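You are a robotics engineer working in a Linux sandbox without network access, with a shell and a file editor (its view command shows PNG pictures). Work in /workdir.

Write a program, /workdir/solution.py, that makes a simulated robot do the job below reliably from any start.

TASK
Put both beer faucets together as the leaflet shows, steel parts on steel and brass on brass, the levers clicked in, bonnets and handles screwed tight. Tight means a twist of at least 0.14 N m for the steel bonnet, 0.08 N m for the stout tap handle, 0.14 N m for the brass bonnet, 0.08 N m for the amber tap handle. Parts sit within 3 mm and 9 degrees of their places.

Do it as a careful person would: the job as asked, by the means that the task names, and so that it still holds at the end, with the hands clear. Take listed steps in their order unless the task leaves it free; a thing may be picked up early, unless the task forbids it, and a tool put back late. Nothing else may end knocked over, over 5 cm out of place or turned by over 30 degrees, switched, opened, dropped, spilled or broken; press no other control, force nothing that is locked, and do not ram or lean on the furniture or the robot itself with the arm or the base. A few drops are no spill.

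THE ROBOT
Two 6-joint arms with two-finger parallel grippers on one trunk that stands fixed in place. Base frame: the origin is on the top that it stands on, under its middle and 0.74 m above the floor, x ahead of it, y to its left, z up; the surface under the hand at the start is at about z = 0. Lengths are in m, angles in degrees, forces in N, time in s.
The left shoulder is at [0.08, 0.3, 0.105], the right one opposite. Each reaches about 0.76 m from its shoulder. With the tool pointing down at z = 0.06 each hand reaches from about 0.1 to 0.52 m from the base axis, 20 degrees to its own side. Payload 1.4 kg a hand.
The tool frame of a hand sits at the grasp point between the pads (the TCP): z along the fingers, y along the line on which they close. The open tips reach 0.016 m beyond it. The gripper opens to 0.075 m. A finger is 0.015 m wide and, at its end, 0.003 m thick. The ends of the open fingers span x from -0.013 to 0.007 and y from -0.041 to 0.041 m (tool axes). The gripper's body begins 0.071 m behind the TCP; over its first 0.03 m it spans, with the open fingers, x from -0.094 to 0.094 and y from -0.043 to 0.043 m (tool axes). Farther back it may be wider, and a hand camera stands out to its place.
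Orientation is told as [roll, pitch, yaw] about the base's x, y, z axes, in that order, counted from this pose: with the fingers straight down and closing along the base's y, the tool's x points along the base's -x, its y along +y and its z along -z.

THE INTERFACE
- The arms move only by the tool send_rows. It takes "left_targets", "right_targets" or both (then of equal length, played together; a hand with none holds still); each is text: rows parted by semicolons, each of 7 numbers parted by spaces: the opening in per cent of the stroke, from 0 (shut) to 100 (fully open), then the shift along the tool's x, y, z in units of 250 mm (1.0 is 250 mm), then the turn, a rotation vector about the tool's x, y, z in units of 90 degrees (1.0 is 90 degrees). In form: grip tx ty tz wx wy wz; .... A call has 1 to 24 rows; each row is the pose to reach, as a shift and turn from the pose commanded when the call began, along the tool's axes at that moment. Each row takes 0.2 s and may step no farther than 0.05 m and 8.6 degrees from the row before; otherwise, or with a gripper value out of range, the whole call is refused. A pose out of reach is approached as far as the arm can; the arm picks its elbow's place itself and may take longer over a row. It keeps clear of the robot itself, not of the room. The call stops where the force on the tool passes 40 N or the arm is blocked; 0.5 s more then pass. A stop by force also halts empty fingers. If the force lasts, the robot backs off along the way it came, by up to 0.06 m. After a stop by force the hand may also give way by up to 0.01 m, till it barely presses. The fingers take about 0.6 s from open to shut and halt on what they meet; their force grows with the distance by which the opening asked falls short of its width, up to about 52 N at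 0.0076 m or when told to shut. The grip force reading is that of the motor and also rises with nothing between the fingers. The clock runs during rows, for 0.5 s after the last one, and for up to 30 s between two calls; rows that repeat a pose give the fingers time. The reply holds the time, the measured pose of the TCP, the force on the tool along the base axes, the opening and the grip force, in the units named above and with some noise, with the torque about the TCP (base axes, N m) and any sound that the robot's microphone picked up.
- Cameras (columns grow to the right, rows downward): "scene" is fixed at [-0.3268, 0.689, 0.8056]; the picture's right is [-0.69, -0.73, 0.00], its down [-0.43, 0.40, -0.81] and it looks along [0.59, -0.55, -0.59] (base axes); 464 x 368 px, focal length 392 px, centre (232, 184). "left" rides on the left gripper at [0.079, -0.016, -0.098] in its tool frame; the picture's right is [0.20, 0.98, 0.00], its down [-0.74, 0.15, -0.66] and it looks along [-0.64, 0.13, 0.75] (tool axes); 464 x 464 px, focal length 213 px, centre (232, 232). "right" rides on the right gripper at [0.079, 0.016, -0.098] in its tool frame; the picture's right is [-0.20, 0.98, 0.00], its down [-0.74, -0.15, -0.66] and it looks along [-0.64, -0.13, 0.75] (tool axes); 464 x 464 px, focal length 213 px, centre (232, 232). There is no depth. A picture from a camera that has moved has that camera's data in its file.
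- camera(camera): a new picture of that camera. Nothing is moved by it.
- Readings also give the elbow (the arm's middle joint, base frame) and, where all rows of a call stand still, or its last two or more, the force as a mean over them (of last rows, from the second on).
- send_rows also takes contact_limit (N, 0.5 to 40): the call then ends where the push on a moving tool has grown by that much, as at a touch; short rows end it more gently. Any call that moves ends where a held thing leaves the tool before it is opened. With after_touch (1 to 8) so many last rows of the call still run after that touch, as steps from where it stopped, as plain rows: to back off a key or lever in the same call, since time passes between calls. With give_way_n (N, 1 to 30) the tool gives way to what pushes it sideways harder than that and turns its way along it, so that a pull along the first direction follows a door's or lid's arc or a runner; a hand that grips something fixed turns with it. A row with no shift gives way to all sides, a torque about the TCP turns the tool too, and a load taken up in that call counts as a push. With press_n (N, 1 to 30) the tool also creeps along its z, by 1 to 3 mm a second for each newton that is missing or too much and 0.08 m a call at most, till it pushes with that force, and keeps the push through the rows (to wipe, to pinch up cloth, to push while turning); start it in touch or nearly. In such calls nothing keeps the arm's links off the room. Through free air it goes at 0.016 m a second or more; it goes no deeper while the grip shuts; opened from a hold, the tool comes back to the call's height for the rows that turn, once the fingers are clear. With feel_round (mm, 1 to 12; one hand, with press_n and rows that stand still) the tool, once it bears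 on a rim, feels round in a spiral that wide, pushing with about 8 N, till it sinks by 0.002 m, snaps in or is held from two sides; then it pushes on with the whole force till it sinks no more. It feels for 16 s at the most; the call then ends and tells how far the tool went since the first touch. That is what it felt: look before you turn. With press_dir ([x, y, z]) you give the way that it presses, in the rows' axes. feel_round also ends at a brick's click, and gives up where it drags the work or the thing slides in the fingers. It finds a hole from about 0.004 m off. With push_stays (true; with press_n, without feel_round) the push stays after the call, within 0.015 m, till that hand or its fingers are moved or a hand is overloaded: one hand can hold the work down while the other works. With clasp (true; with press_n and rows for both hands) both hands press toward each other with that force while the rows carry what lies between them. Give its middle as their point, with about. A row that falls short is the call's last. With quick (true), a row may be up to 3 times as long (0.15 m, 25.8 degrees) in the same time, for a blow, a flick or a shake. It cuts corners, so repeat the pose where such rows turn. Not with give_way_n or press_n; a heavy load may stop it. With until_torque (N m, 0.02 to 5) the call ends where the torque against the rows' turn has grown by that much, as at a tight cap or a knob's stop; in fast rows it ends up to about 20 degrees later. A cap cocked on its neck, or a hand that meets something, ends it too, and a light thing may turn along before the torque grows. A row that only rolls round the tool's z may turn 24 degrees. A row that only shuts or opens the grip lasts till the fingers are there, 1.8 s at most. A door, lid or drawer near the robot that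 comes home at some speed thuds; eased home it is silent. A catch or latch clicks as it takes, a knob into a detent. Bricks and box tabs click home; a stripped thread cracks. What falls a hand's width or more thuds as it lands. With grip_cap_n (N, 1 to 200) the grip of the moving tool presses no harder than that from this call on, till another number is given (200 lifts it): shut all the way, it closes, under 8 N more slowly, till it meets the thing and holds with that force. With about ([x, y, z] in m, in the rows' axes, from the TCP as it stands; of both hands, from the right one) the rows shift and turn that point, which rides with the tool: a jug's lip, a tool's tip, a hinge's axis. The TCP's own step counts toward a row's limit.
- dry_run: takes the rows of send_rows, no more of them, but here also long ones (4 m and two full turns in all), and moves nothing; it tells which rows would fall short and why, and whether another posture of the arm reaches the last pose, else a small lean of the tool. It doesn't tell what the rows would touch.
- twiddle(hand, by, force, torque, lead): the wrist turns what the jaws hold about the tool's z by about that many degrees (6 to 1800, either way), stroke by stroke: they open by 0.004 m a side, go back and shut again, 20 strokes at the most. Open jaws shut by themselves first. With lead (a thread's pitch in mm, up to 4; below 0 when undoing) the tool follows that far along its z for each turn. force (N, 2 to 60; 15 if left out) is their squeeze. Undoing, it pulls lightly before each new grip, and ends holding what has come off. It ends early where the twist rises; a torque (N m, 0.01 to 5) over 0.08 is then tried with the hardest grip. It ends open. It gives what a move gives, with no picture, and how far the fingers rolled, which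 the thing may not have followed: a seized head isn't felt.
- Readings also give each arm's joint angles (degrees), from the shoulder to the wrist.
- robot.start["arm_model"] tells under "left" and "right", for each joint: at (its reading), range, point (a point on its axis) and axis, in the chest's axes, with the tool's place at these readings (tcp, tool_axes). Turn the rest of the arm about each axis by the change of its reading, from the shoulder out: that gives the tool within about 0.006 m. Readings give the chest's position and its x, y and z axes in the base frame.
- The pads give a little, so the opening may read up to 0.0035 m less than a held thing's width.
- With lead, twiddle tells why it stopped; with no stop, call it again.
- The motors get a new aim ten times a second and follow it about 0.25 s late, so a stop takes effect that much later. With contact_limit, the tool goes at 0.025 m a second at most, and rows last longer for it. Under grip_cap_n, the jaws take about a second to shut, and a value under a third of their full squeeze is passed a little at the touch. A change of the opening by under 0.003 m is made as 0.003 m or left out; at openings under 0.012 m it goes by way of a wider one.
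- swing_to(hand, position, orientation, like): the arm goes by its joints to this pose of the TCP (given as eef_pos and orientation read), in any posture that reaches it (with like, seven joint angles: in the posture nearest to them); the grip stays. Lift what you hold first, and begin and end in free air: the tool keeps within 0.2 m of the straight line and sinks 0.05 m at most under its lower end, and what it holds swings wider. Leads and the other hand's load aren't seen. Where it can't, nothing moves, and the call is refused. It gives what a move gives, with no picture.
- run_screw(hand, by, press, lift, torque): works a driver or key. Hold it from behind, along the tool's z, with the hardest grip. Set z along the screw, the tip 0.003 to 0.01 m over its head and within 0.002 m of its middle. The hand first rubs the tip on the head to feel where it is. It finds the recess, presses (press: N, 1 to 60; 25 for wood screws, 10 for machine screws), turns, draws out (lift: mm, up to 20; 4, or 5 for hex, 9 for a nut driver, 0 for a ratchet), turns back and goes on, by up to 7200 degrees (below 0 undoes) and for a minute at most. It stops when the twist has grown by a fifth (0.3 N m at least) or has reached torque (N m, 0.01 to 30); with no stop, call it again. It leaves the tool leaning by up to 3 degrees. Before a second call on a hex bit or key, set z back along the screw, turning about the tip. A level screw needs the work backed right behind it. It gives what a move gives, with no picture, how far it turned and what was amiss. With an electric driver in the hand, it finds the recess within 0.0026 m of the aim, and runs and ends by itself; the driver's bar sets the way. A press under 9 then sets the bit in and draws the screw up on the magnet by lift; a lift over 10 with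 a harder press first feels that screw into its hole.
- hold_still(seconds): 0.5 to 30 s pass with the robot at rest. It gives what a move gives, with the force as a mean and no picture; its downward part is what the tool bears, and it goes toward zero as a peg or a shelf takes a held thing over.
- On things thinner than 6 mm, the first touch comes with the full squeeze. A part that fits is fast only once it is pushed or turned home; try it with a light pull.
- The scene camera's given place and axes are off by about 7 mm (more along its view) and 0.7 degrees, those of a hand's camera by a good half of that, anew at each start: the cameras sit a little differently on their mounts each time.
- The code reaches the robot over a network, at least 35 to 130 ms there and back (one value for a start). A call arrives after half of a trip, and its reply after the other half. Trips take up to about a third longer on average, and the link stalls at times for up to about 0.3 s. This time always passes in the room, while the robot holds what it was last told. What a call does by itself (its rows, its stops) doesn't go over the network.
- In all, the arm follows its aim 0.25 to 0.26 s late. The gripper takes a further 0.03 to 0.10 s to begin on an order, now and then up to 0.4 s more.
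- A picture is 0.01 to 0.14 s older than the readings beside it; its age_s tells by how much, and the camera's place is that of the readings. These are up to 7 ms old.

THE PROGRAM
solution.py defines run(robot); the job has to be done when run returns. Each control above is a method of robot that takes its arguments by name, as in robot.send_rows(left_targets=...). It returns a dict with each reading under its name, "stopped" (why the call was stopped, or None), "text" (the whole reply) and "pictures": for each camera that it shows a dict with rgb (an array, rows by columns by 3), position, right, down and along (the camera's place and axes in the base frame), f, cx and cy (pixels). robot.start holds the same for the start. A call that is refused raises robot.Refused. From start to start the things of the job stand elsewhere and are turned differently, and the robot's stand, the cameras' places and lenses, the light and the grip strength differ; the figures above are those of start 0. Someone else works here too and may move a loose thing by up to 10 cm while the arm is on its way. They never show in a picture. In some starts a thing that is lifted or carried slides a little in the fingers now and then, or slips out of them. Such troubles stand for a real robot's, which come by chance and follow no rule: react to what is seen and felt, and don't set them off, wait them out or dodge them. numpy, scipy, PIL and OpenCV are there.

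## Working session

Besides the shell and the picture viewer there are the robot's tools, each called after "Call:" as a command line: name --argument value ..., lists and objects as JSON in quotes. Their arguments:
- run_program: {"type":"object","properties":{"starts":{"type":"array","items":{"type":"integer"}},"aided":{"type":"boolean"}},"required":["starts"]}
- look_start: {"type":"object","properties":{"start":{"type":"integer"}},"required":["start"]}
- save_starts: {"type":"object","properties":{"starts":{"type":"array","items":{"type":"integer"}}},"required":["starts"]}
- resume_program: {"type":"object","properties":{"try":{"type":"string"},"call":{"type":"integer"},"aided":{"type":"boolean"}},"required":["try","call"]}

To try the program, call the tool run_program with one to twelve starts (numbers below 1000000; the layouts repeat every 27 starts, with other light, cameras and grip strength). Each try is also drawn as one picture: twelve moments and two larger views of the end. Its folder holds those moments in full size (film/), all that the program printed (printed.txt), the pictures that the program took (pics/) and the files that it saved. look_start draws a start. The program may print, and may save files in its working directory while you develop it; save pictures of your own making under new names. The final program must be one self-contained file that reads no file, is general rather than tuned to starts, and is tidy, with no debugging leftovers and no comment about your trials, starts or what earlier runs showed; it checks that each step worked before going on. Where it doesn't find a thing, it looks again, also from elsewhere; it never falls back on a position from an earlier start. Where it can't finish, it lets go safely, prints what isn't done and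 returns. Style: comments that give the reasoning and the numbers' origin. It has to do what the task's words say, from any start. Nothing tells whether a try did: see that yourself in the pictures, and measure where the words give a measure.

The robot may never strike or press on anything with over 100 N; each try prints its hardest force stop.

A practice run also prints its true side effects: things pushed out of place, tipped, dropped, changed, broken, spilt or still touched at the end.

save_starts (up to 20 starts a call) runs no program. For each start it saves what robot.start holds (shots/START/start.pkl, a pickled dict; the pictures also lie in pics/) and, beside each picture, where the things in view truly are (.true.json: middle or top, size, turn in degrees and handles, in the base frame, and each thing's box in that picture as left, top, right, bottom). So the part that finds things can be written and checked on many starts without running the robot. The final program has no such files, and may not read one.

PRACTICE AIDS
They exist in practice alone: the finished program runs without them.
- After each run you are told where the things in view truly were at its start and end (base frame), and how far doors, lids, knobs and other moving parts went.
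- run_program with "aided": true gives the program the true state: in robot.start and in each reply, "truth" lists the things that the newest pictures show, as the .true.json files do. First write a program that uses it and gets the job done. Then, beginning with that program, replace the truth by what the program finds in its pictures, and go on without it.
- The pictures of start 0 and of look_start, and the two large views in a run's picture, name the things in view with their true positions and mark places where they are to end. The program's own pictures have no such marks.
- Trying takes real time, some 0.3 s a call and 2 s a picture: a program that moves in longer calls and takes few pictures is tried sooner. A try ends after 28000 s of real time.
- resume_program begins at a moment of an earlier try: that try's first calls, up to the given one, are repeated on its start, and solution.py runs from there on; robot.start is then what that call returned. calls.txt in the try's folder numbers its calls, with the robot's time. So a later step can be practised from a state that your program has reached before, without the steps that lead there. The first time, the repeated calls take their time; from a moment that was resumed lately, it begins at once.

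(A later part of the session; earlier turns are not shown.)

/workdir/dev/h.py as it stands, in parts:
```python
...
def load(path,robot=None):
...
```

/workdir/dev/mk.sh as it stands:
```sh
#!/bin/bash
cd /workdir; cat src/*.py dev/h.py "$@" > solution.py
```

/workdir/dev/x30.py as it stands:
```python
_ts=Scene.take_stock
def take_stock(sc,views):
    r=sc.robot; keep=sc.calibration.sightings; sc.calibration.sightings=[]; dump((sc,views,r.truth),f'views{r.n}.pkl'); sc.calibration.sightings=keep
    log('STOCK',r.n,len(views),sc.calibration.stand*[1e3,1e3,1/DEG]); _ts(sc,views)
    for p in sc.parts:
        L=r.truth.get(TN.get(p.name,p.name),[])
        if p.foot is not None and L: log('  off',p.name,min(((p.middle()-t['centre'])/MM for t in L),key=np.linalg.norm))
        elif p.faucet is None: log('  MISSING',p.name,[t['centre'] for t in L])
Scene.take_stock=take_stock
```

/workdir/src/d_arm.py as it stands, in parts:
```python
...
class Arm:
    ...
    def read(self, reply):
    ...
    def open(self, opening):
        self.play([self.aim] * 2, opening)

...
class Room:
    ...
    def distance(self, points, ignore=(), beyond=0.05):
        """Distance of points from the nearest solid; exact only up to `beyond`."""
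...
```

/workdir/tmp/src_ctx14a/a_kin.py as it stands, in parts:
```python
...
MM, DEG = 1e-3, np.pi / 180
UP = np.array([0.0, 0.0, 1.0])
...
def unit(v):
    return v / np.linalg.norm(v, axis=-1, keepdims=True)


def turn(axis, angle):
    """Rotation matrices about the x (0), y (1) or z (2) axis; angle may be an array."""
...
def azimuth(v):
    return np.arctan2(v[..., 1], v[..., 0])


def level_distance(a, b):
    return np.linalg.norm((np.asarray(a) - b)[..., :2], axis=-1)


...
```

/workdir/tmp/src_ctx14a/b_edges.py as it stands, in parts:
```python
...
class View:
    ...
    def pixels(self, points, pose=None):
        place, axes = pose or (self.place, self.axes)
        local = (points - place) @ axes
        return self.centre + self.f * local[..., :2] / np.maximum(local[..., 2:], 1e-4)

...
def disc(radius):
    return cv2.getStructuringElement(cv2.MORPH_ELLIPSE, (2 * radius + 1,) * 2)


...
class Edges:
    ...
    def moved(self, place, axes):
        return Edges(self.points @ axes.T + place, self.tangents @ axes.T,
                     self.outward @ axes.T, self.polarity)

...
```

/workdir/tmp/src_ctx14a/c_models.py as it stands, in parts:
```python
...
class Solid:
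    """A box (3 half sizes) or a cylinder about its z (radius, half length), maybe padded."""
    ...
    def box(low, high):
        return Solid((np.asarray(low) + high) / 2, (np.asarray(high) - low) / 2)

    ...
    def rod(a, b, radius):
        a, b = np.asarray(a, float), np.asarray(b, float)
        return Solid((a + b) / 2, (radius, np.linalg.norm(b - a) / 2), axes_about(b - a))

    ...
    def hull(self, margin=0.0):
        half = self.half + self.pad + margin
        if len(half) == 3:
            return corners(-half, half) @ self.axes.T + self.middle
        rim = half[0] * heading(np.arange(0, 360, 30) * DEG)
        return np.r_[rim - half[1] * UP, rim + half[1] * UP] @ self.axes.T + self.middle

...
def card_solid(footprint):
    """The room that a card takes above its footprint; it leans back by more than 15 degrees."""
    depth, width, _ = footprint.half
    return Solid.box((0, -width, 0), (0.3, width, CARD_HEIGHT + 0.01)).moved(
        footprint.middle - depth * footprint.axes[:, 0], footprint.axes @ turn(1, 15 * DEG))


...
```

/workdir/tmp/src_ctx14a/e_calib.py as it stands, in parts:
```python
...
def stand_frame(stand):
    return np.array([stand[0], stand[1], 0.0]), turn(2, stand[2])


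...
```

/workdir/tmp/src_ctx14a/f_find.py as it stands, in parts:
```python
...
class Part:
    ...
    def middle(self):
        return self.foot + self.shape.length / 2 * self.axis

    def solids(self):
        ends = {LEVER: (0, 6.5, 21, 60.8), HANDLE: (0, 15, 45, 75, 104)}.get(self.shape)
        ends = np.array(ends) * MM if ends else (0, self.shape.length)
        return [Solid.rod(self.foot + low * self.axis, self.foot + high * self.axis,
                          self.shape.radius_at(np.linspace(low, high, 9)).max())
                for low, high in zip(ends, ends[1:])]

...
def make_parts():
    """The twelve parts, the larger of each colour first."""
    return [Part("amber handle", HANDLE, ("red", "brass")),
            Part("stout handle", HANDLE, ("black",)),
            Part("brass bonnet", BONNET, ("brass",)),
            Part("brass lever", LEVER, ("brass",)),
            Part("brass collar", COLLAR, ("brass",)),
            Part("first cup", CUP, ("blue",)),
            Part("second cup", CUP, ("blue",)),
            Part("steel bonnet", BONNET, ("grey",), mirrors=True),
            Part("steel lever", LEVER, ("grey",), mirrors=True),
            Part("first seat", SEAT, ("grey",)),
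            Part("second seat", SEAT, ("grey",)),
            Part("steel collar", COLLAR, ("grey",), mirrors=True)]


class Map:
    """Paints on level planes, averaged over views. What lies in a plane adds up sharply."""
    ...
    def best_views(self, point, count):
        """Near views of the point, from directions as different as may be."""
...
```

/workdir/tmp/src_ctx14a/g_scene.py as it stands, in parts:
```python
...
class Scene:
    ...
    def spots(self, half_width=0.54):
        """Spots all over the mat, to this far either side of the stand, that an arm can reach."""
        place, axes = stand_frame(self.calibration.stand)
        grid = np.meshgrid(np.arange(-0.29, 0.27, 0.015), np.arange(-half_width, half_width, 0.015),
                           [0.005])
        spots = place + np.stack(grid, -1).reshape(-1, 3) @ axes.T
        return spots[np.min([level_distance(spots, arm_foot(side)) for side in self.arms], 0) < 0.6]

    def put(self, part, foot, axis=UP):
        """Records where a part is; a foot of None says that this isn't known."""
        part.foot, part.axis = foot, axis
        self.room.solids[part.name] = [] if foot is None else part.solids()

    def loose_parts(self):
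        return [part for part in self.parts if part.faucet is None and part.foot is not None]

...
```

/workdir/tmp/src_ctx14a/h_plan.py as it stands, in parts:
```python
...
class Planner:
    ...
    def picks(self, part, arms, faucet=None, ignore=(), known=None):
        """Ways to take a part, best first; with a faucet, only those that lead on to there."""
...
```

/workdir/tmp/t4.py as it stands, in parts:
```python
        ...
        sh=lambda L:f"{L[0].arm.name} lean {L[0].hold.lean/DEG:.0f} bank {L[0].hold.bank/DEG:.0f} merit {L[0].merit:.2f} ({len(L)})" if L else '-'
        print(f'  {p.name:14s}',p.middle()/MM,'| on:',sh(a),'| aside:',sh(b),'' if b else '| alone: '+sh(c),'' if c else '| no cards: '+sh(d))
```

View /workdir/tmp/m.png

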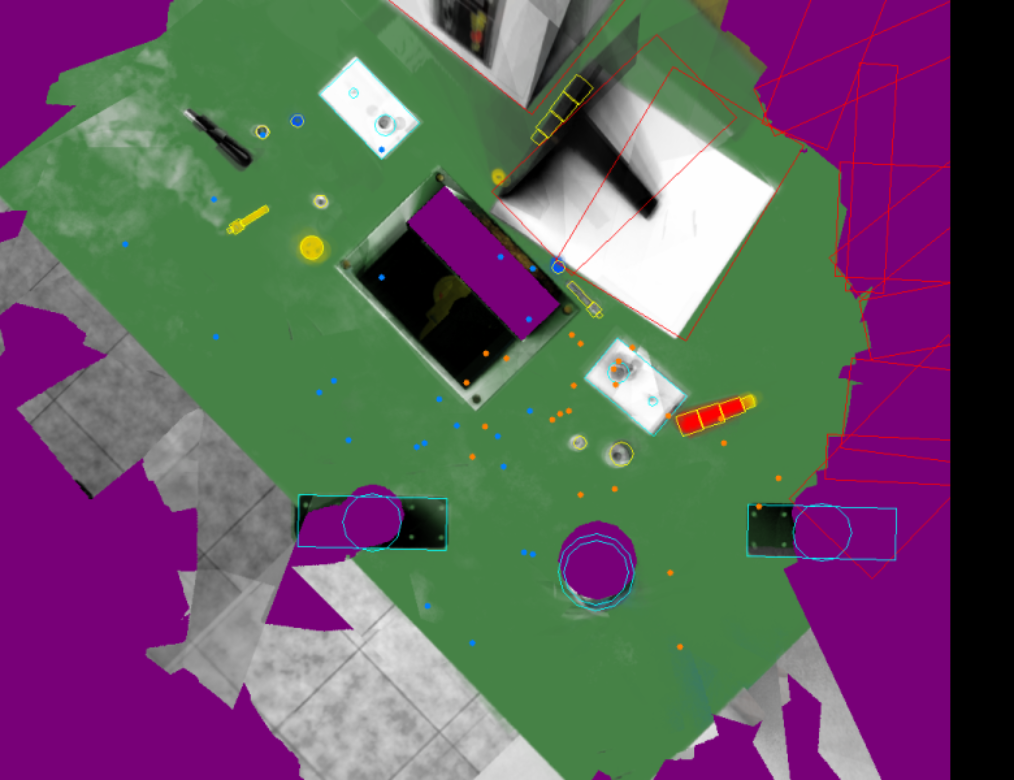

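View /workdir/tmp/n.png

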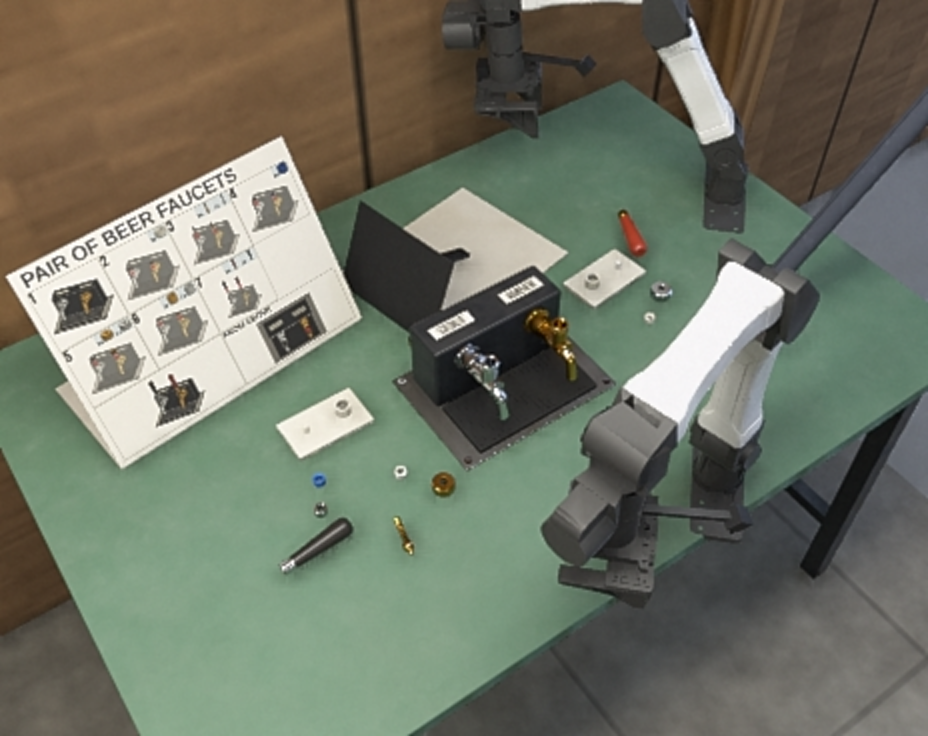

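```bash
cd /workdir && sed -n '/^class View/,/^class Edges/p' src/b_edges.py; sed -n 1,30p src/a_kin.py; cat > tmp/t6.py <<'E'
exec(open('dev/lib.py').read())
import time
from scipy import ndimage
run=sys.argv[1]
job,n,truth=load(f'runs/{run}/ck0.pkl'); sc0,V,_=load(sorted(glob.glob(f'runs/{run}/views*.pkl'))[0]); sc=job.scene
t0=time.time()
C=6*MM
place,axes=stand_frame(sc.calibration.stand)
low=np.array([0.09,-0.66,0.003]); shape=(60,220,52)
pts=place+(low+C*np.indices(shape).transpose(1,2,3,0))@axes.T
free=np.zeros(shape,int)
for v in V:
    mat=((v.paints[...,[0,3,4,5]].sum(-1)<90)&(v.blocked==0)).astype(np.uint8)
    mat=cv2.erode(mat,disc(3))
    px=v.pixels(pts); ok=((pts-v.place)@v.axes[:,2]>0.03)&(px.min(-1)>0)&(px.max(-1)<463)&(pts[...,2]<v.place[2])
    i=np.round(px[ok]).astype(int); free[ok]+=mat[i[:,1],i[:,0]]
print(time.time()-t0)
prior=np.min([card_solid(c).distance(pts) for c in sc.cards],0)<0
ims=[]
for occ in (free==0,(free==0)&prior):
    h=np.where(occ,pts[...,2],0).max(-1)
    ims.append(cv2.resize(cv2.applyColorMap((h/0.32*255).astype(np.uint8),cv2.COLORMAP_JET)[::-1,::-1],None,fx=5,fy=5,interpolation=cv2.INTER_NEAREST))
for k in (8,18):
    ims.append(cv2.resize(np.dstack([(free[...,k]==0)*255,prior[...,k]*255,0*prior[...,k]]).astype(np.uint8)[::-1,::-1],None,fx=5,fy=5,interpolation=cv2.INTER_NEAREST))
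for im in ims:
    for p in [q.middle() for q in sc.loose_parts()]+[np.array([.508,.134,0])]:
        g=((p-place)@axes-low)/C; cv2.circle(im,(int(5*(shape[1]-.5-g[1])),int(5*(shape[0]-.5-g[0]))),6,(255,255,255),1)
cv2.imwrite('tmp/m.png',np.vstack(ims))
E
python3 tmp/t6.py 082_start23
```

```text
class View:
    """A picture, with the place and axes (right, down, along) of its camera."""

    def __init__(self, picture):
        self.rgb = np.asarray(picture["rgb"], np.uint8)
        self.f = picture["f"]
        # cx and cy count from the picture's corner, array indices from a pixel's middle.
        self.centre = np.array([picture["cx"], picture["cy"]]) - 0.5
        self.place = np.array(picture["position"], float)
        told = np.stack([picture["right"], picture["down"], picture["along"]], 1)
        self.axes = Rotation.from_matrix(told).as_matrix()
        self.blocked = np.zeros(self.rgb.shape[:2], np.uint8)

    def showing(self, image):
        """The same view with another picture in it."""
        other = copy.copy(self)
        other.rgb = image
        return other

    def pixels(self, points, pose=None):
        place, axes = pose or (self.place, self.axes)
        local = (points - place) @ axes
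        return self.centre + self.f * local[..., :2] / np.maximum(local[..., 2:], 1e-4)

    def rays(self, pixels):
        flat = (np.asarray(pixels, float) - self.centre) / self.f
        return unit(np.concatenate([flat, np.ones(flat.shape[:-1] + (1,))], -1) @ self.axes.T)

    def on_level(self, pixels, z):
        rays = self.rays(pixels)
        return self.place + rays * (z - self.place[2]) / np.minimum(rays[..., 2:], -1e-3)

    def silhouette(self, bodies):
        """A mask of the pixels covered by convex bodies, each given by its corners."""
        mask = np.zeros(self.rgb.shape[:2], np.uint8)
        for points in bodies:
            depth = (points - self.place) @ self.axes[:, 2] - 0.01
            front, back = depth > 0, depth <= 0
            if front.any():
                share = (depth[front, None] / (depth[front, None] - depth[back]))[..., None]
                cut = points[front, None] + share * (points[back] - points[front, None])
                pixels = self.pixels(np.r_[points[front], cut.reshape(-1, 3)])
                cv2.fillConvexPoly(mask, cv2.convexHull((4 * pixels).astype(np.int32)), 1, shift=2)
        return mask

    def shows(self, pixels, border=3):
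        """Whether these pixels lie in the picture and off the camera's own gripper."""
        size = np.array(self.rgb.shape[1::-1])
        inside = ((pixels >= border) & (pixels <= size - 1 - border)).all(-1)
        index = np.clip(np.nan_to_num(pixels), 0, size - 1).round().astype(int)
        return inside & (self.blocked[index[..., 1], index[..., 0]] == 0)


def blurred(image, width):
    return cv2.GaussianBlur(np.float32(image), (0, 0), width)


def disc(radius):
    return cv2.getStructuringElement(cv2.MORPH_ELLIPSE, (2 * radius + 1,) * 2)


def sample(image, pixels):
    """Interpolated values of an image at an array of pixels."""
    flat = np.clip(pixels.reshape(-1, 2), -9, 9999).astype(np.float32)
    width = 4096  # cv2.remap takes only maps with sides under 32767
    grid = np.resize(flat, (len(flat) // width + 1, np.clip(len(flat), 1, width), 2))
    values = cv2.remap(np.float32(image), grid, None, cv2.INTER_LINEAR,
                       borderMode=cv2.BORDER_REPLICATE)
    return values.reshape((-1,) + image.shape[2:])[:len(flat)].reshape(
        pixels.shape[:-1] + image.shape[2:])


GLARE = 0.34  # px by which blur shifts an edge to its darker side, as the pictures' gamma has it


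def find_edges(image, pixels, normals, reach, polarity):
    """Offset (px) and height of the best colour step along each normal within `reach`.

    Polarity +1 asks for a step to brighter along the normal, -1 to darker, 0 for either.
    """
    steps = np.arange(-reach - 1.25, reach + 1.3, 0.5)
    tangents = normals[:, ::-1] * [1, -1]
    line = pixels[:, None] + steps[:, None] * normals[:, None]
    profile = sum(sample(image, line + k * tangents[:, None]) for k in (-1, 0, 1)) / 3
    rise = np.atleast_3d(profile[:, 3:] - profile[:, :-3])
    offsets = (steps[3:] + steps[:-3]) / 2
    height = np.linalg.norm(rise, axis=-1)
    height *= polarity[:, None] * rise.sum(-1) >= 0
    peak = (height[:, 1:-1] >= height[:, :-2]) & (height[:, 1:-1] >= height[:, 2:])
    # A step of 60 levels is a sure edge: beyond that only nearness counts.
    merit = peak * np.tanh(height[:, 1:-1] / 60) * np.exp(-(offsets[1:-1] / reach)**2)
    best = merit.argmax(1)
    rows = np.arange(len(pixels))
    low, top, high = (height[rows, best + k] for k in range(3))
    between = np.clip(0.5 * (low - high) / np.minimum(low - 2 * top + high, -1e-6), -0.5, 0.5)
    offset = offsets[best + 1] + 0.5 * between
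    if image.ndim == 3:
        offset += GLARE * rise[rows, best + 1].sum(-1) / np.maximum(np.sqrt(3) * top, 1e-6)
    return offset, top * peak[rows, best]


class Edges:
"""Puts two beer faucets together as their leaflet shows.

The arms' readings are off by degrees, and the parts fit to about a millimetre. So each arm
first calibrates itself and its camera on the faucet stand. The hand cameras then map the
table and find the twelve parts by their colours and outlines. Each part is looked at from
close by, picked up, and felt into its place; each step is checked by sight, touch or sound.
After a mishap the hands are freed, the table is looked over again, and the step is tried anew.

Lengths are in m and angles in radians, unless MM or DEG stands beside them.
"""

import contextlib
import copy
import itertools
import re

import cv2
import numpy as np
from scipy.optimize import least_squares
from scipy.spatial.transform import Rotation

MM, DEG = 1e-3, np.pi / 180
UP = np.array([0.0, 0.0, 1.0])


# ======================================================================================
# Geometry
# ======================================================================================

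def unit(v):
3.8070223331451416
```

View /workdir/tmp/m.png

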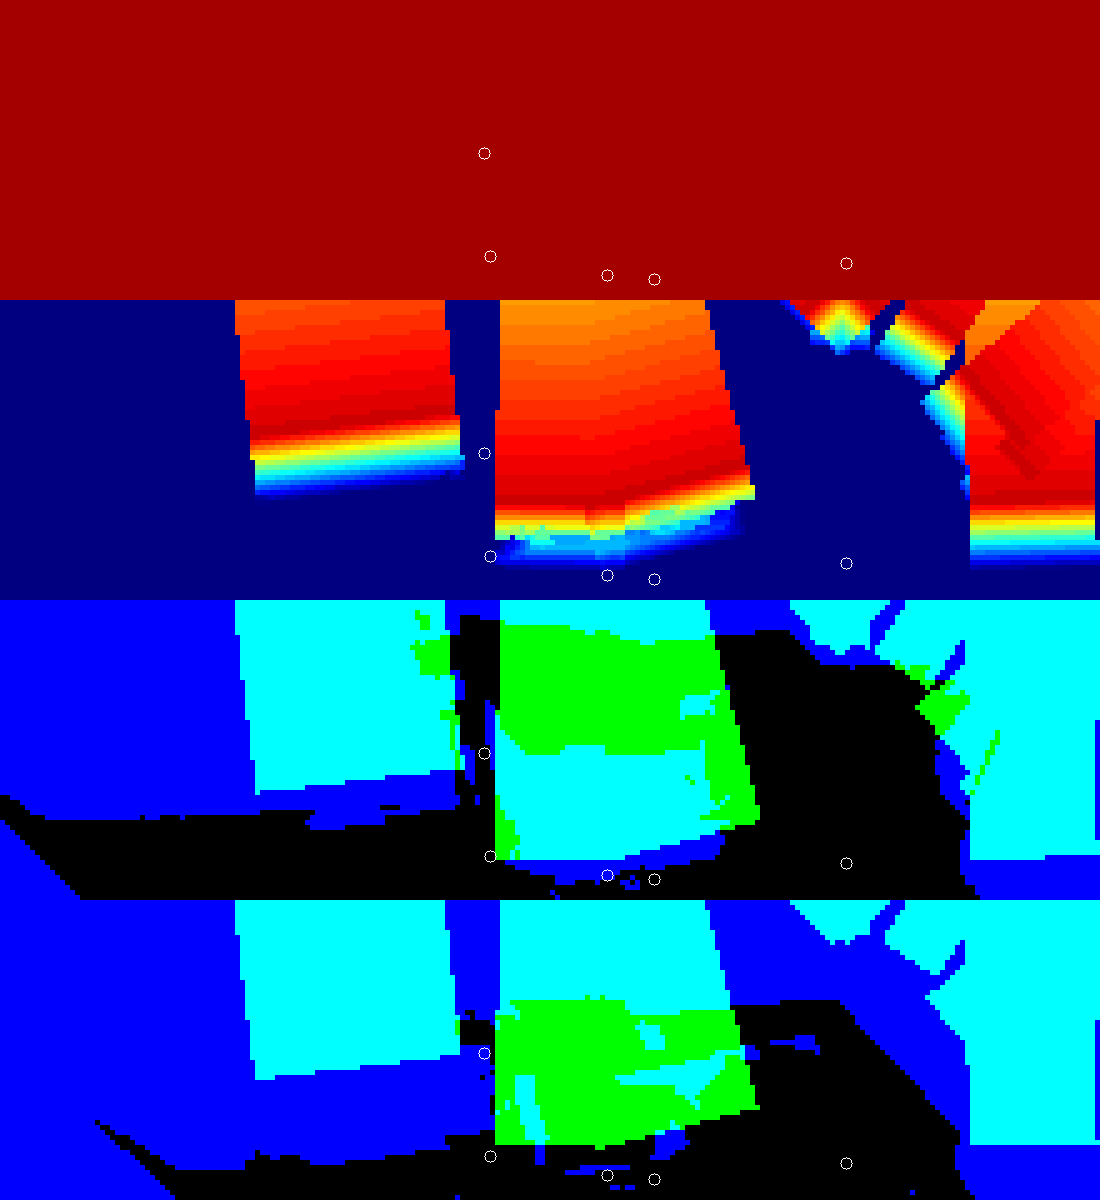

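```bash
cd /workdir && cat > tmp/t7.py <<'E'
exec(open('dev/lib.py').read())
job,n,truth=load(f'runs/082_start23/ck0.pkl'); sc=job.scene; pl=job.planner
P={p.name:p for p in sc.parts}
sc.put(P['brass collar'],np.array([.507,.134,0])); sc.put(P['stout handle'],None)
for c in sc.cards: print((c.middle-c.half[0]*c.axes[:,0])/MM,c.half[1]/MM,azimuth(c.axes[:,0])/DEG)
sh=lambda L:f"{L[0].arm.name} lean {L[0].hold.lean/DEG:.0f} merit {L[0].merit:.2f} ({len(L)})" if L else '-'
def test(tag):
    print(tag)
    for nme in ('brass collar','first cup','steel lever'):
        p=P[nme]; f=job.faucets[1 if p.name.split()[0] in('brass','amber') else 0]
        print(f'  {nme:14s} on:',sh(pl.picks(p,sc.arms.values(),f)),'| aside:',sh(pl.picks(p,sc.arms.values())))
test('prior')
near=[c for c in sc.cards if level_distance(c.middle-c.half[0]*c.axes[:,0],np.array([.42,.03,0]))<.15]; far=[c for c in sc.cards if c not in near]; print(len(near))
def low(c,h,lean=15):
    d,w,_=c.half
    return Solid.box((0,-w,0),(0.3,w,h)).moved(c.middle-d*c.axes[:,0],c.axes@turn(1,lean*DEG))
for h in (0.2,0.15,0.1,0.03):
    sc.room.solids['cards']=[card_solid(c) for c in far]+[low(c,h,0) for c in near]; test(f'upright {h}')
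for lean in (25,35,45,55):
    sc.room.solids['cards']=[card_solid(c) for c in far]+[low(c,.3,lean) for c in near]; test(f'lean {lean}')
E
python3 tmp/t7.py
```

```text
[673.55 186.55   1.  ] 125.44837029128139 -39.02843410220357
[ 597.03 -221.82    1.  ] 34.20527271350242 -66.03751102542184
[ 565.68 -261.72    1.  ] 47.10763149159403 -21.37062226934316
[435.99  88.12   1.  ] 77.06393880507423 -46.27303002005672
[345.64 -29.7    1.  ] 101.61600602659998 -31.184974658738387
[ 455.18 -318.98    1.  ] 76.15529412896323 -92.43664824681017
[ 375.82 -329.59    1.  ] 34.89679622451816 -51.632514615138476
[ 358.06 -355.22    1.  ] 25.420292702222927 -3.5763343749972583
[ 307.38 -356.09    1.  ] 40.115582812270205 -79.56252464888185
[ 210.42 -330.7     1.  ] 60.15044296571187 -96.61346048231478
[ 138.63 -304.03    1.  ] 29.964123763187757 -92.4895529219992
[  29.64 -309.79    1.  ] 76.5958602505071 -44.14490260373329
prior
  brass collar   on: - | aside: -
  first cup      on: - | aside: -
  steel lever    on: - | aside: -
2
upright 0.2
  brass collar   on: - | aside: -
  first cup      on: - | aside: -
  steel lever    on: - | aside: -
upright 0.15
  brass collar   on: - | aside: -
  first cup      on: - | aside: -
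  steel lever    on: - | aside: -
upright 0.1
  brass collar   on: - | aside: -
  first cup      on: - | aside: -
  steel lever    on: - | aside: -
upright 0.03
  brass collar   on: - | aside: -
  first cup      on: - | aside: -
  steel lever    on: - | aside: left lean -102 merit 0.02 (27)
lean 25
  brass collar   on: - | aside: -
  first cup      on: - | aside: -
  steel lever    on: - | aside: left lean -115 merit -0.04 (9)
lean 35
  brass collar   on: - | aside: -
  first cup      on: - | aside: -
  steel lever    on: - | aside: left lean -102 merit 0.15 (30)
lean 45
  brass collar   on: - | aside: -
  first cup      on: - | aside: -
  steel lever    on: right lean 102 merit -0.05 (14) | aside: right lean 102 merit 0.17 (62)
lean 55
  brass collar   on: - | aside: -
  first cup      on: - | aside: -
  steel lever    on: right lean 102 merit -0.05 (28) | aside: right lean 102 merit 0.17 (76)
```

```bash
cd /workdir && cat > tmp/t8.py <<'E'
exec(open('tmp/t7.py').read().split("test('prior')")[0].replace('for c in sc.cards: print','for c in []: print'))
sc0,V,_=load(sorted(glob.glob(f'runs/082_start23/views*.pkl'))[0])
m=Map(V,sc.spots())
def w(u,v): return m.points[::-1,::-1][int(v/.975),int(u/.975)]
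A,B,C_=w(495,212),w(680,337),w(775,188); print(A,B,C_,w(498,177),w(500,195),w(590,85))
ex,ey=unit(B-A),unit(C_-B); ax=np.stack([ex,np.cross(UP,ex),UP],1); print(ex@ey,np.linalg.norm(B-A),np.linalg.norm(C_-B))
panel=Solid.box((0,0,0),(np.linalg.norm(B-A),0.24,0.008)).moved(A,ax)
plate=Solid.box((-0.003,0.02,0),(0.003,0.22,0.15)).moved(A,ax@turn(1,22*DEG))
strut=Solid.rod(A+ax@[0.04,.12,.11],A+ax@[0.15,.12,0.0],0.012)
ims=[]
for v in m.best_views(A+ax@[.03,.05,.03],6):
    im=v.rgb[...,::-1].astype(np.uint8).copy()
    for s in (panel,plate,strut): cv2.polylines(im,[cv2.convexHull(v.pixels(s.hull()).astype(np.int32))],True,(0,0,255),1)
    ims.append(im)
cv2.imwrite('tmp/m.png',np.vstack([np.hstack(ims[:3]),np.hstack(ims[3:6])]))
near=[c for c in sc.cards if level_distance(c.middle-c.half[0]*c.axes[:,0],np.array([.42,.03,0]))<.15]; far=[c for c in sc.cards if c not in near]
sc.put(P['brass collar'],w(498,177))
sc.room.solids['cards']=[card_solid(c) for c in far]+[panel,plate,strut]; test('true')
sc.room.solids['cards']=[card_solid(c) for c in far]+[plate,strut]; test('no panel')
sc.room.solids['cards']=[card_solid(c) for c in far]; test('none')
E
python3 tmp/t8.py
```

```text
[0.46 0.14 0.  ] [ 0.3  -0.11  0.  ] [ 0.5  -0.24  0.  ] [0.51 0.13 0.  ] [0.49 0.13 0.  ] [0.63 0.01 0.  ]
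-0.027805857328404904 0.2978220273921995 0.2355046071736177
true
  brass collar   on: left lean 12 merit -0.29 (3) | aside: left lean 12 merit -0.23 (3)
  first cup      on: - | aside: -
  steel lever    on: right lean 102 merit -0.05 (23) | aside: right lean 102 merit 0.17 (71)
no panel
  brass collar   on: left lean 12 merit -0.29 (3) | aside: left lean 12 merit -0.23 (3)
  first cup      on: - | aside: right lean -22 merit 0.14 (16)
  steel lever    on: right lean 102 merit -0.05 (23) | aside: right lean 102 merit 0.17 (71)
none
  brass collar   on: left lean 22 merit 0.71 (59) | aside: left lean 22 merit 0.71 (90)
  first cup      on: - | aside: right lean -22 merit 0.14 (23)
  steel lever    on: right lean 102 merit -0.05 (28) | aside: right lean 102 merit 0.17 (76)
```

View /workdir/tmp/m.png

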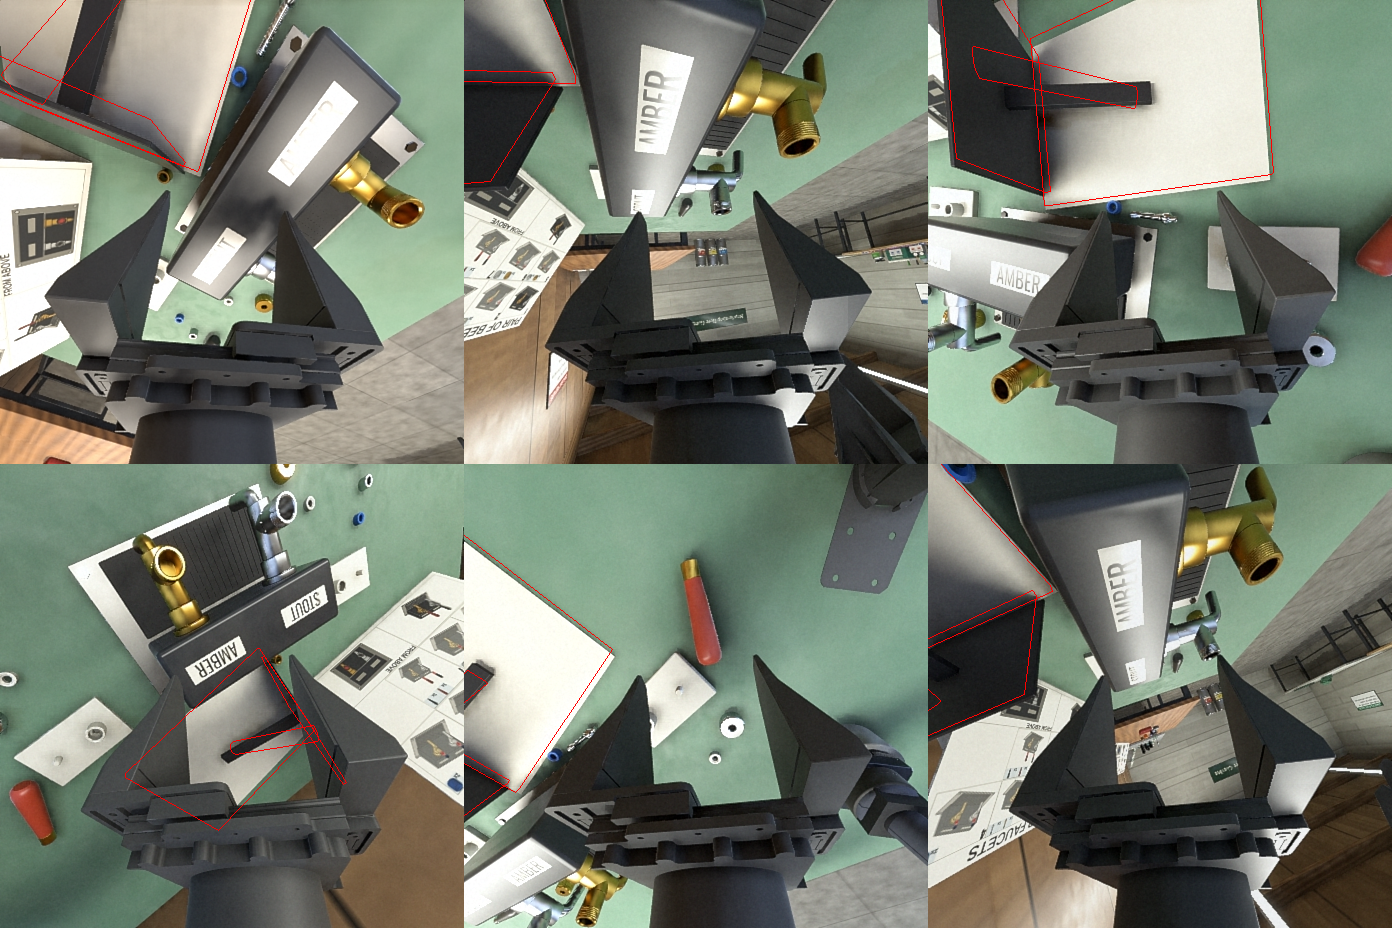

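```bash
cd /workdir && dev/mk.sh dev/r1.py dev/x30.py && python3 -c "import ast;ast.parse(open('solution.py').read())"
```

```text
(no output)
```

Call:
run_program --starts '[25,26,54,55]'

```text
start 25: the program ran to its end; ended at 2245 s after 1356 calls; force stops 0; side effects: none; picture: runs/085_start25/film.png
truly, at the start (base frame, m): lever seat middle [0.094, 0.05, 0.005], turned -14.0 degrees; bearing cup middle [0.278, 0.334, 0.006], turned -36.0 degrees; steel collar middle [0.12, 0.417, 0.007], turned -27.0 degrees; lever seat middle [0.45, -0.206, 0.005], turned -87.0 degrees; brass collar middle [0.477, -0.082, 0.007], turned -35.0 degrees; steel lever middle [0.177, -0.213, 0.007], turned -12.0 degrees; steel bonnet middle [0.526, -0.031, 0.009], turned 111.0 degrees; stout tap handle middle [0.267, 0.249, 0.011], turned 170.0 degrees; brass lever middle [0.2, 0.41, 0.007], turned -47.0 degrees; brass bonnet middle [0.429, 0.139, 0.009], turned 127.0 degrees; amber tap handle middle [0.227, -0.285, 0.011], turned 98.0 degrees; drying board middle [0.36, 0.305, 0.014], turned -90.0 degrees; drying board middle [0.36, -0.205, 0.014], turned -90.0 degrees; leaflet middle [0.543, 0.423, 0.133], turned -80.0 degrees; faucet parts card middle [0.613, -0.273, 0.142], turned -115.0 degrees
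truly, at the end (base frame, m): steel collar middle [0.235, 0.11, 0.147], turned 106.0 degrees; brass collar middle [0.235, -0.01, 0.147], turned -81.0 degrees; steel bonnet middle [0.235, 0.11, 0.132], turned 140.0 degrees; stout tap handle middle [0.235, 0.11, 0.207], turned -58.0 degrees; brass bonnet middle [0.235, -0.01, 0.132], turned 97.0 degrees; amber tap handle middle [0.235, -0.011, 0.207], turned 60.0 degrees; drying board middle [0.36, 0.305, 0.014], turned -90.0 degrees; drying board middle [0.36, -0.205, 0.014], turned -90.0 degrees; leaflet middle [0.543, 0.423, 0.133], turned -80.0 degrees; faucet parts card middle [0.613, -0.273, 0.142], turned -115.0 degrees
Mishap: the second seat was moved.

start 26: the program ran to its end; ended at 937 s after 778 calls; force stops 0; side effects: none; picture: runs/085_start26/film.png
truly, at the start (base frame, m): lever seat middle [0.431, 0.134, 0.005], turned -1.0 degrees; bearing cup middle [0.134, 0.033, 0.006], turned 178.0 degrees; steel collar middle [0.258, 0.235, 0.007], turned 180.0 degrees; lever seat middle [0.439, -0.265, 0.005], turned 163.0 degrees; bearing cup middle [0.222, -0.226, 0.006], turned -56.0 degrees; brass collar middle [0.267, -0.148, 0.007], turned 123.0 degrees; stout tap handle middle [0.166, 0.222, 0.011], turned -12.0 degrees; brass lever middle [0.182, 0.125, 0.011], turned -84.0 degrees; brass bonnet middle [0.268, 0.345, 0.009], turned -106.0 degrees; amber tap handle middle [0.141, -0.075, 0.011], turned -6.0 degrees; drying board middle [0.36, 0.305, 0.014], turned -90.0 degrees; drying board middle [0.36, -0.205, 0.014], turned -90.0 degrees; faucet parts card middle [0.556, -0.32, 0.142], turned -94.0 degrees; leaflet middle [0.574, 0.388, 0.133], turned -77.0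 degrees
truly, at the end (base frame, m): bearing cup middle [0.134, 0.033, 0.006], turned 178.0 degrees; steel collar middle [0.258, 0.235, 0.007], turned 180.0 degrees; bearing cup middle [0.222, -0.226, 0.006], turned -56.0 degrees; brass collar middle [0.267, -0.148, 0.007], turned 123.0 degrees; brass lever middle [0.182, 0.125, 0.011], turned -84.0 degrees; brass bonnet middle [0.268, 0.345, 0.009], turned -106.0 degrees; amber tap handle middle [0.141, -0.075, 0.011], turned -6.0 degrees; drying board middle [0.36, 0.305, 0.014], turned -90.0 degrees; leaflet middle [0.574, 0.388, 0.133], turned -77.0 degrees
Mishap: the first seat wasn't in the jaws (0.0 mm).
Mishap: the steel lever is where no hand can get at it.
Mishap: the steel lever isn't where it was seen.
Mishap: the steel lever isn't where it was seen.
Mishap: the steel lever isn't where it was seen.
Mishap: the steel lever isn't where it was seen.

start 54: the program crashed; ended at 126 s after 87 calls; force stops 0; side effects: none; picture: runs/085_start54/film.png
truly, at the start (base frame, m): bearing cup middle [0.45, 0.145, 0.006], turned -171.0 degrees; lever seat middle [0.326, -0.376, 0.005], turned -149.0 degrees; brass collar middle [0.434, -0.065, 0.007], turned 50.0 degrees; steel lever middle [0.339, -0.099, 0.009], turned -74.0 degrees; stout tap handle middle [0.168, 0.202, 0.012], turned -19.0 degrees; brass lever middle [0.295, 0.218, 0.007], turned -65.0 degrees; brass bonnet middle [0.394, 0.18, 0.009], turned -73.0 degrees; amber tap handle middle [0.402, -0.305, 0.011], turned -30.0 degrees; drying board middle [0.36, 0.305, 0.014], turned -90.0 degrees; drying board middle [0.338, -0.228, 0.014], turned -76.0 degrees; faucet parts card middle [0.581, -0.264, 0.142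], turned -99.0 degrees; leaflet middle [0.597, 0.41, 0.133], turned -77.0 degrees
truly, at the end (base frame, m): bearing cup middle [0.45, 0.145, 0.006], turned -171.0 degrees; stout tap handle middle [0.168, 0.202, 0.012], turned -19.0 degrees; brass lever middle [0.295, 0.218, 0.007], turned -65.0 degrees; brass bonnet middle [0.394, 0.18, 0.009], turned -73.0 degrees; amber tap handle middle [0.402, -0.305, 0.011], turned -30.0 degrees; drying board middle [0.36, 0.305, 0.014], turned -90.0 degrees; drying board middle [0.338, -0.228, 0.014], turned -76.0 degrees; faucet parts card middle [0.581, -0.264, 0.142], turned -99.0 degrees; leaflet middle [0.597, 0.41, 0.133], turned -77.0 degrees
Traceback (most recent call last):
  File "solution.py", line 3275, in run
    job=Job(Proxy(robot)); job.look_over(); job.scene.calibration.sightings=[]; r=job.scene.robot
                           ~~~~~~~~~~~~~^^
  File "solution.py", line 2684, in look_over
    views = scene.calibrate()
  File "solution.py", line 1886, in calibrate
    return [self.prepare(view) for view in views]
            ~~~~~~~~~~~~^^^^^^
  File "solution.py", line 1859, in prepare
    self.mats[view.side] = paint(view, self.mats[view.side], self.calibration.stand)
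                           ~~~~~^^^^^^^^^^^^^^^^^^^^^^^^^^^^^^^^^^^^^^^^^^^^^^^^^^^^
  File "solution.py", line 1396, in paint
    raise Trouble("the mat isn't in view")
<run_path>.Trouble: the mat isn't in view

start 55: the program ran to its end; ended at 2056 s after 1315 calls; force stops 0; side effects: none; picture: runs/085_start55/film.png
truly, at the start (base frame, m): lever seat middle [0.424, 0.169, 0.005], turned 100.0 degrees; lever seat middle [0.482, -0.186, 0.005], turned 127.0 degrees; bearing cup middle [0.5, -0.296, 0.006], turned 45.0 degrees; steel bonnet middle [0.133, -0.151, 0.009], turned 83.0 degrees; stout tap handle middle [0.147, 0.002, 0.013], turned 138.0 degrees; brass lever middle [0.217, 0.132, 0.007], turned 0.0 degrees; brass bonnet middle [0.28, 0.133, 0.009], turned 102.0 degrees; amber tap handle middle [0.332, -0.225, 0.011], turned -107.0 degrees; drying board middle [0.36, -0.305, 0.014], turned -90.0 degrees; drying board middle [0.36, 0.205, 0.014], turned -90.0 degrees; leaflet middle [0.597, 0.315, 0.133], turned -78.0 degrees; faucet parts card middle [0.614, -0.28, 0.142], turned -89.0 degrees
truly, at the end (base frame, m): steel bonnet middle [0.235, 0.01, 0.132], turned 105.0 degrees; stout tap handle middle [0.147, 0.002, 0.013], turned 138.0 degrees; brass bonnet middle [0.235, -0.11, 0.132], turned 66.0 degrees; amber tap handle middle [0.256, -0.451, 0.011], turned -43.0 degrees; drying board middle [0.36, -0.305, 0.014], turned -90.0 degrees; faucet parts card middle [0.614, -0.28, 0.142], turned -89.0 degrees
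Mishap: the left hand was stopped: stopped in row 4 (left hand): the held thing left the tool; the commanded pose is now the measured one.
Mishap: the brass bonnet slipped out.
Mishap: the stout handle isn't where it was seen.
Mishap: the stout handle is where no hand can get at it.
Mishap: the stout handle isn't where it was seen.
Mishap: the stout handle isn't where it was seen.
```

```bash
cd /workdir; grep -v "^sight" runs/085_start26/log.txt | cut -c1-190 | head -120
```

```text
review left 12 [1.   0.62 0.24 0.42 0.58 0.46 1.15 1.02 1.25 0.36 0.97 7.95]
review right 12 [0.41 0.56 0.66 0.3  0.59 0.5  0.19 0.19 1.   0.7  0.52 0.22]
STOCK 162 47 [284.97  49.27  -0.61]
robot [8.27 1.62 0.  ] -0.7456730321284306
find amber handle 0.84 [157.37 -24.02  11.05] [-0.22 -0.98  0.03]
find stout handle 0.57 [191.14 271.15   9.24] [-0.32 -0.95  0.05]
find brass bonnet 0.74 [278.64 342.79   1.48] [0. 0. 1.]
find brass lever 0.62 [187.06 155.22  13.76] [ 0.08 -1.   -0.03]
find brass collar 0.80 [ 272.01 -149.03    1.4 ] [0. 0. 1.]
find first cup 0.88 [ 225.8  -226.21    1.01] [-0.  0.  1.]
find second cup 0.83 [140.52  34.14   1.17] [0. 0. 1.]
find steel bonnet 0.87 [513.25   8.71   0.53] [-0.  0.  1.]
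find steel lever 0.66 [443.42  29.38   9.94] [-1.   -0.03 -0.07]
find first seat 0.85 [438.4  131.86   0.73] [-0. -0.  1.]
find second seat 0.84 [ 442.78 -267.4     1.3 ] [ 0. -0.  1.]
find steel collar 0.81 [266.24 233.93   0.19] [ 0. -0.  1.]
  MISSING amber handle []
  MISSING stout handle []
  MISSING brass bonnet []
  MISSING brass lever []
  MISSING brass collar []
  MISSING first cup []
  MISSING second cup []
  MISSING steel bonnet []
  MISSING steel lever []
  MISSING first seat []
  MISSING second seat []
  MISSING steel collar []
CK 0 162 []
===== 0 seat steel call 162 t 242.9
first seat left lean 22 merit 0.81 
refit first seat [ 0.51 -0.83 -0.42] [0.91 0.88]
refit first seat [-1.82  0.05  0.29] [0.91 0.87 0.93]
felt -0.6 seen 0.6
refit first seat [ 0.69 -0.46  0.01] [0.91 0.87 0.93]
reached [ 0.24 -0.01 -0.52] False False
MISHAP 189 the first seat wasn't in the jaws (0.0 mm) | take < fetch < place < fit 
refit steel lever [ 1.84  1.28 -0.62] [0.63 0.66 0.59 0.6 ]
find first seat 0.84 [455.   195.35   0.15] [0. 0. 1.]
first seat left lean 22 merit 0.83 
refit first seat [ 1.13  1.16 -0.41] [0.9  0.78]
refit first seat [ 0.01  0.01 -0.01] [0.9  0.78]
  INSPECT first seat stands [-0.  0.  1.] None
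refit first seat [-1.98 -0.47  0.88] [0.9  0.77 0.9 ]
felt -0.6 seen 0.6
refit first seat [ 0.78 -0.07  0.02] [0.9  0.76 0.9 ]
reached [ 0.13 -0.04  0.27] False False
hold [ 0.11  0.   -0.45] [0.45]
sink [0. 6.] [0.93 5.77 0.09]
sink [0. 0.] [-0.38  0.01 -3.04]
seat 0.3704313
CK 1 266
===== 1 seat brass call 266 t 389.5
second seat right lean 22 merit 0.87 
refit second seat [ 1.47  0.1  -0.53] [0.94 0.88]
refit second seat [-0.89  0.29 -0.1 ] [0.93 0.88 0.93]
felt 0.4 seen 0.7
refit second seat [0.11 0.11 0.01] [0.93 0.88 0.93]
reached [ 0.08 -0.12 -0.06] False False
hold [ 0.45 -0.   -0.45] [0.56]
sink [0. 6.] [-0.3   5.96  0.13]
sink [0. 0.] [ 0.31  0.01 -2.42]
seat 0.3455808
CK 2 314
===== 2 lever steel call 314 t 461.6
steel lever 
refit steel lever [-1.82 -0.69  1.08] [0.64 0.73]
MISHAP 324 the steel lever is where no hand can get at it | make_room < fetch < place < fit 
refit steel bonnet [0.94 0.42 0.62] [0.9  0.91 0.69 0.9 ]
find steel lever 0.36 [156.75 228.33   6.74] [-0.44 -0.9  -0.02]
steel lever 
refit steel lever [3.72 0.61 2.07] [-0.01 -0.01]
MISHAP 355 the steel lever isn't where it was seen | inspect < make_room < fetch < place 
refit stout handle [-1.68 -1.19  3.18] [0.64 0.45 0.55 0.6 ]
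refit brass lever [ 0.22  0.07 -2.47] [0.87 0.87 0.88]
find steel lever 0.26 [ 30.71 385.21  13.07] [ 1.   -0.04  0.05]
STOCK 593 70 [284.97  49.27  -0.61]
robot [7.61 1.49 0.  ] -0.621404913235914
find amber handle 0.93 [156.5  -24.12  13.1 ] [-0.2  -0.98  0.01]
find stout handle 0.46 [144.57 129.48  40.55] [ 0.27  0.94 -0.21]
find brass bonnet 0.90 [280.41 343.04   2.29] [-0.  0.  1.]
find brass lever 0.70 [185.38 156.48  14.91] [ 0.07 -0.99  0.13]
find brass collar 0.86 [ 272.45 -148.62    1.38] [-0.  0.  1.]
find first cup 0.92 [ 225.83 -226.05    1.41] [-0. -0.  1.]
find second cup 0.88 [139.99  33.89   2.  ] [0. 0. 1.]
find steel bonnet 0.78 [515.27   8.63  -1.78] [-0. -0.  1.]
find steel lever 0.48 [ 529.44 -437.64    7.7 ] [ 1.   -0.05  0.02]
find steel collar 0.84 [265.62 233.41  -0.06] [-0. -0.  1.]
  MISSING amber handle []
  MISSING stout handle []
  MISSING brass bonnet []
  MISSING brass lever []
  MISSING brass collar []
  MISSING first cup []
  MISSING second cup []
  MISSING steel bonnet []
  MISSING steel lever []
  MISSING steel collar []
steel lever 
refit steel lever [ 0.    0.   -0.25] [0. 0.]
MISHAP 599 the steel lever isn't where it was seen | inspect < make_room < fetch < place 
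find steel lever 0.64 [ 475.82 -428.51   11.58] [ 0.59 -0.8  -0.11]
steel lever right lean 90 merit 0.00 
refit steel lever [ 35.68 -48.66  -6.13] [0.08 0.08]
MISHAP 696 the steel lever isn't where it was seen | inspect < take < fetch < place 
find steel lever 0.40 [ -48.8  -401.96   14.05] [ 0. -1.  0.]
steel lever right lean 81 merit 0.91 
refit steel lever [ 0.    0.   -6.36] [0. 0.]
MISHAP 778 the steel lever isn't where it was seen | inspect < take < fetch < place 
```

```bash
cd /workdir && grep -v "^sight" runs/085_start55/log.txt | cut -c1-190 > tmp/l.txt; head -18 tmp/l.txt; echo ...; sed -n '/===== 10/,$p' tmp/l.txt | head -70; ls runs/085_start54/pics | head -5; ls runs/085_start54/pics | wc -l; tail -5 runs/085_start54/log.txt
```

```text
review left 12 [0.62 0.61 0.36 0.62 0.24 0.44 0.9  0.34 1.29 0.21 0.3  0.07]
review right 12 [0.21 0.37 0.56 0.21 0.19 0.82 0.33 0.16 0.43 1.49 0.43 0.35]
STOCK 162 45 [274.92 -46.16   0.15]
robot [-2.73  2.71  0.  ] 0.24911051515291724
find amber handle 0.71 [ 378.97 -229.86   10.69] [-0.98  0.19  0.04]
find stout handle 0.44 [179.44  43.9   12.97] [-0.67 -0.75 -0.  ]
find brass bonnet 0.78 [275.86 136.85   0.16] [ 0. -0.  1.]
find brass lever 0.75 [181.95 135.49   9.56] [ 1.    0.02 -0.07]
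find brass collar 0.77 [430.67 -35.35   0.17] [-0.  0.  1.]
find first cup 0.96 [ 498.41 -291.48    0.59] [-0. -0.  1.]
find second cup 0.87 [205.77 215.15   0.85] [ 0. -0.  1.]
find steel bonnet 0.84 [ 130.02 -147.67   -0.42] [0. 0. 1.]
find steel lever 0.84 [446.99  37.76   8.9 ] [-0.86 -0.5  -0.07]
find first seat 0.90 [ 479.22 -181.59    1.29] [-0.  0.  1.]
find second seat 0.87 [420.55 173.85   0.88] [0. 0. 1.]
find steel collar 0.88 [436.44  57.6   -0.35] [-0.  0.  1.]
  MISSING amber handle []
  MISSING stout handle []
...
===== 10 handle steel call 947 t 1549.5
stout handle left lean 81 merit 0.91 
refit stout handle [-2.64  0.81  2.63] [0.22 0.25]
MISHAP 956 the stout handle isn't where it was seen | inspect < take < fetch < place 
find stout handle 0.20 [179.77  43.24  13.75] [-0.67 -0.74  0.02]
STOCK 1204 69 [274.92 -46.16   0.15]
robot [-2.73  3.36  0.  ] 0.24857015205958838
find amber handle 0.80 [ 381.26 -229.82   11.41] [-0.98  0.19  0.05]
find stout handle 0.25 [138.47   4.55  16.45] [-0.62 -0.78  0.02]
  MISSING amber handle []
  MISSING stout handle []
refit amber handle [-1.6  -1.56 -1.55] [0.72 0.79]
refit amber handle [-1.59  1.07  1.49] [0.73 0.76 0.77]
felt 0.2 seen 1.2
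refit amber handle [-0.84 -0.81  0.76] [0.74 0.76 0.77]
reached [-0.2  -0.02  0.45] False False
hold [-0.94  0.    0.99] [0.52]
find stout handle 0.54 [  95.84 -384.33   15.4 ] [0.05 0.99 0.16]
stout handle 
refit stout handle [-6.74 -1.6   0.56] [0.42 0.39]
MISHAP 1253 the stout handle is where no hand can get at it | make_room < fetch < place < fit 
find stout handle 0.33 [116.66 -38.87  19.99] [0.76 0.65 0.02]
stout handle left lean -90 merit 0.87 aside
refit stout handle [-0.94  3.13 -1.46] [ 0.01 -0.  ]
MISHAP 1289 the stout handle isn't where it was seen | inspect < take < fetch < place 
find stout handle 0.39 [ 95.06 297.5   25.49] [-0.08 -1.   -0.02]
stout handle 
refit stout handle [  -7.22 -100.31  -12.23] [0.08 0.3 ]
MISHAP 1315 the stout handle isn't where it was seen | inspect < make_room < fetch < place 
000_left.json
000_left.png
000_right.json
000_right.png
000_scene.json
56
sight False [ 0.28  0.05 -0.01] 0.98 177
sight False [ 0.28  0.05 -0.01] 0.93 216
sight False [ 0.28  0.05 -0.01] 0.94 179
sight False [ 0.28  0.05 -0.01] 0.99 133
review right 12 [0.45 0.55 0.6  0.39 0.35 0.55 0.45 0.54 0.69 0.51 0.17 0.89]
```

```bash
cd /workdir && python3 dev/an30.py 085_start26 085_start55; python3 - <<'E'
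import cv2,glob,numpy as np
fs=sorted(glob.glob('/workdir/runs/085_start54/pics/*.png'))
print([f.split('/')[-1] for f in fs])
ims=[cv2.resize(cv2.imread(f),(300,300)) for f in fs[:5]+fs[15:18]]
cv2.imwrite('/workdir/tmp/n.png',np.vstack([np.hstack(ims[:4]),np.hstack(ims[4:])]))
E
```

```text
085_start26 5
085_start55 7
['000_left.png', '000_right.png', '000_scene.png', '008_left.png', '012_left.png', '016_left.png', '019_left.png', '024_left.png', '028_left.png', '033_left.png', '037_left.png', '040_left.png', '044_left.png', '049_left.png', '053_left.png', '056_left.png', '062_right.png', '066_right.png', '069_right.png', '073_right.png', '077_right.png', '081_right.png', '086_right.png', '089_right.png', '093_right.png', '097_right.png', '101_right.png', '104_right.png']
```

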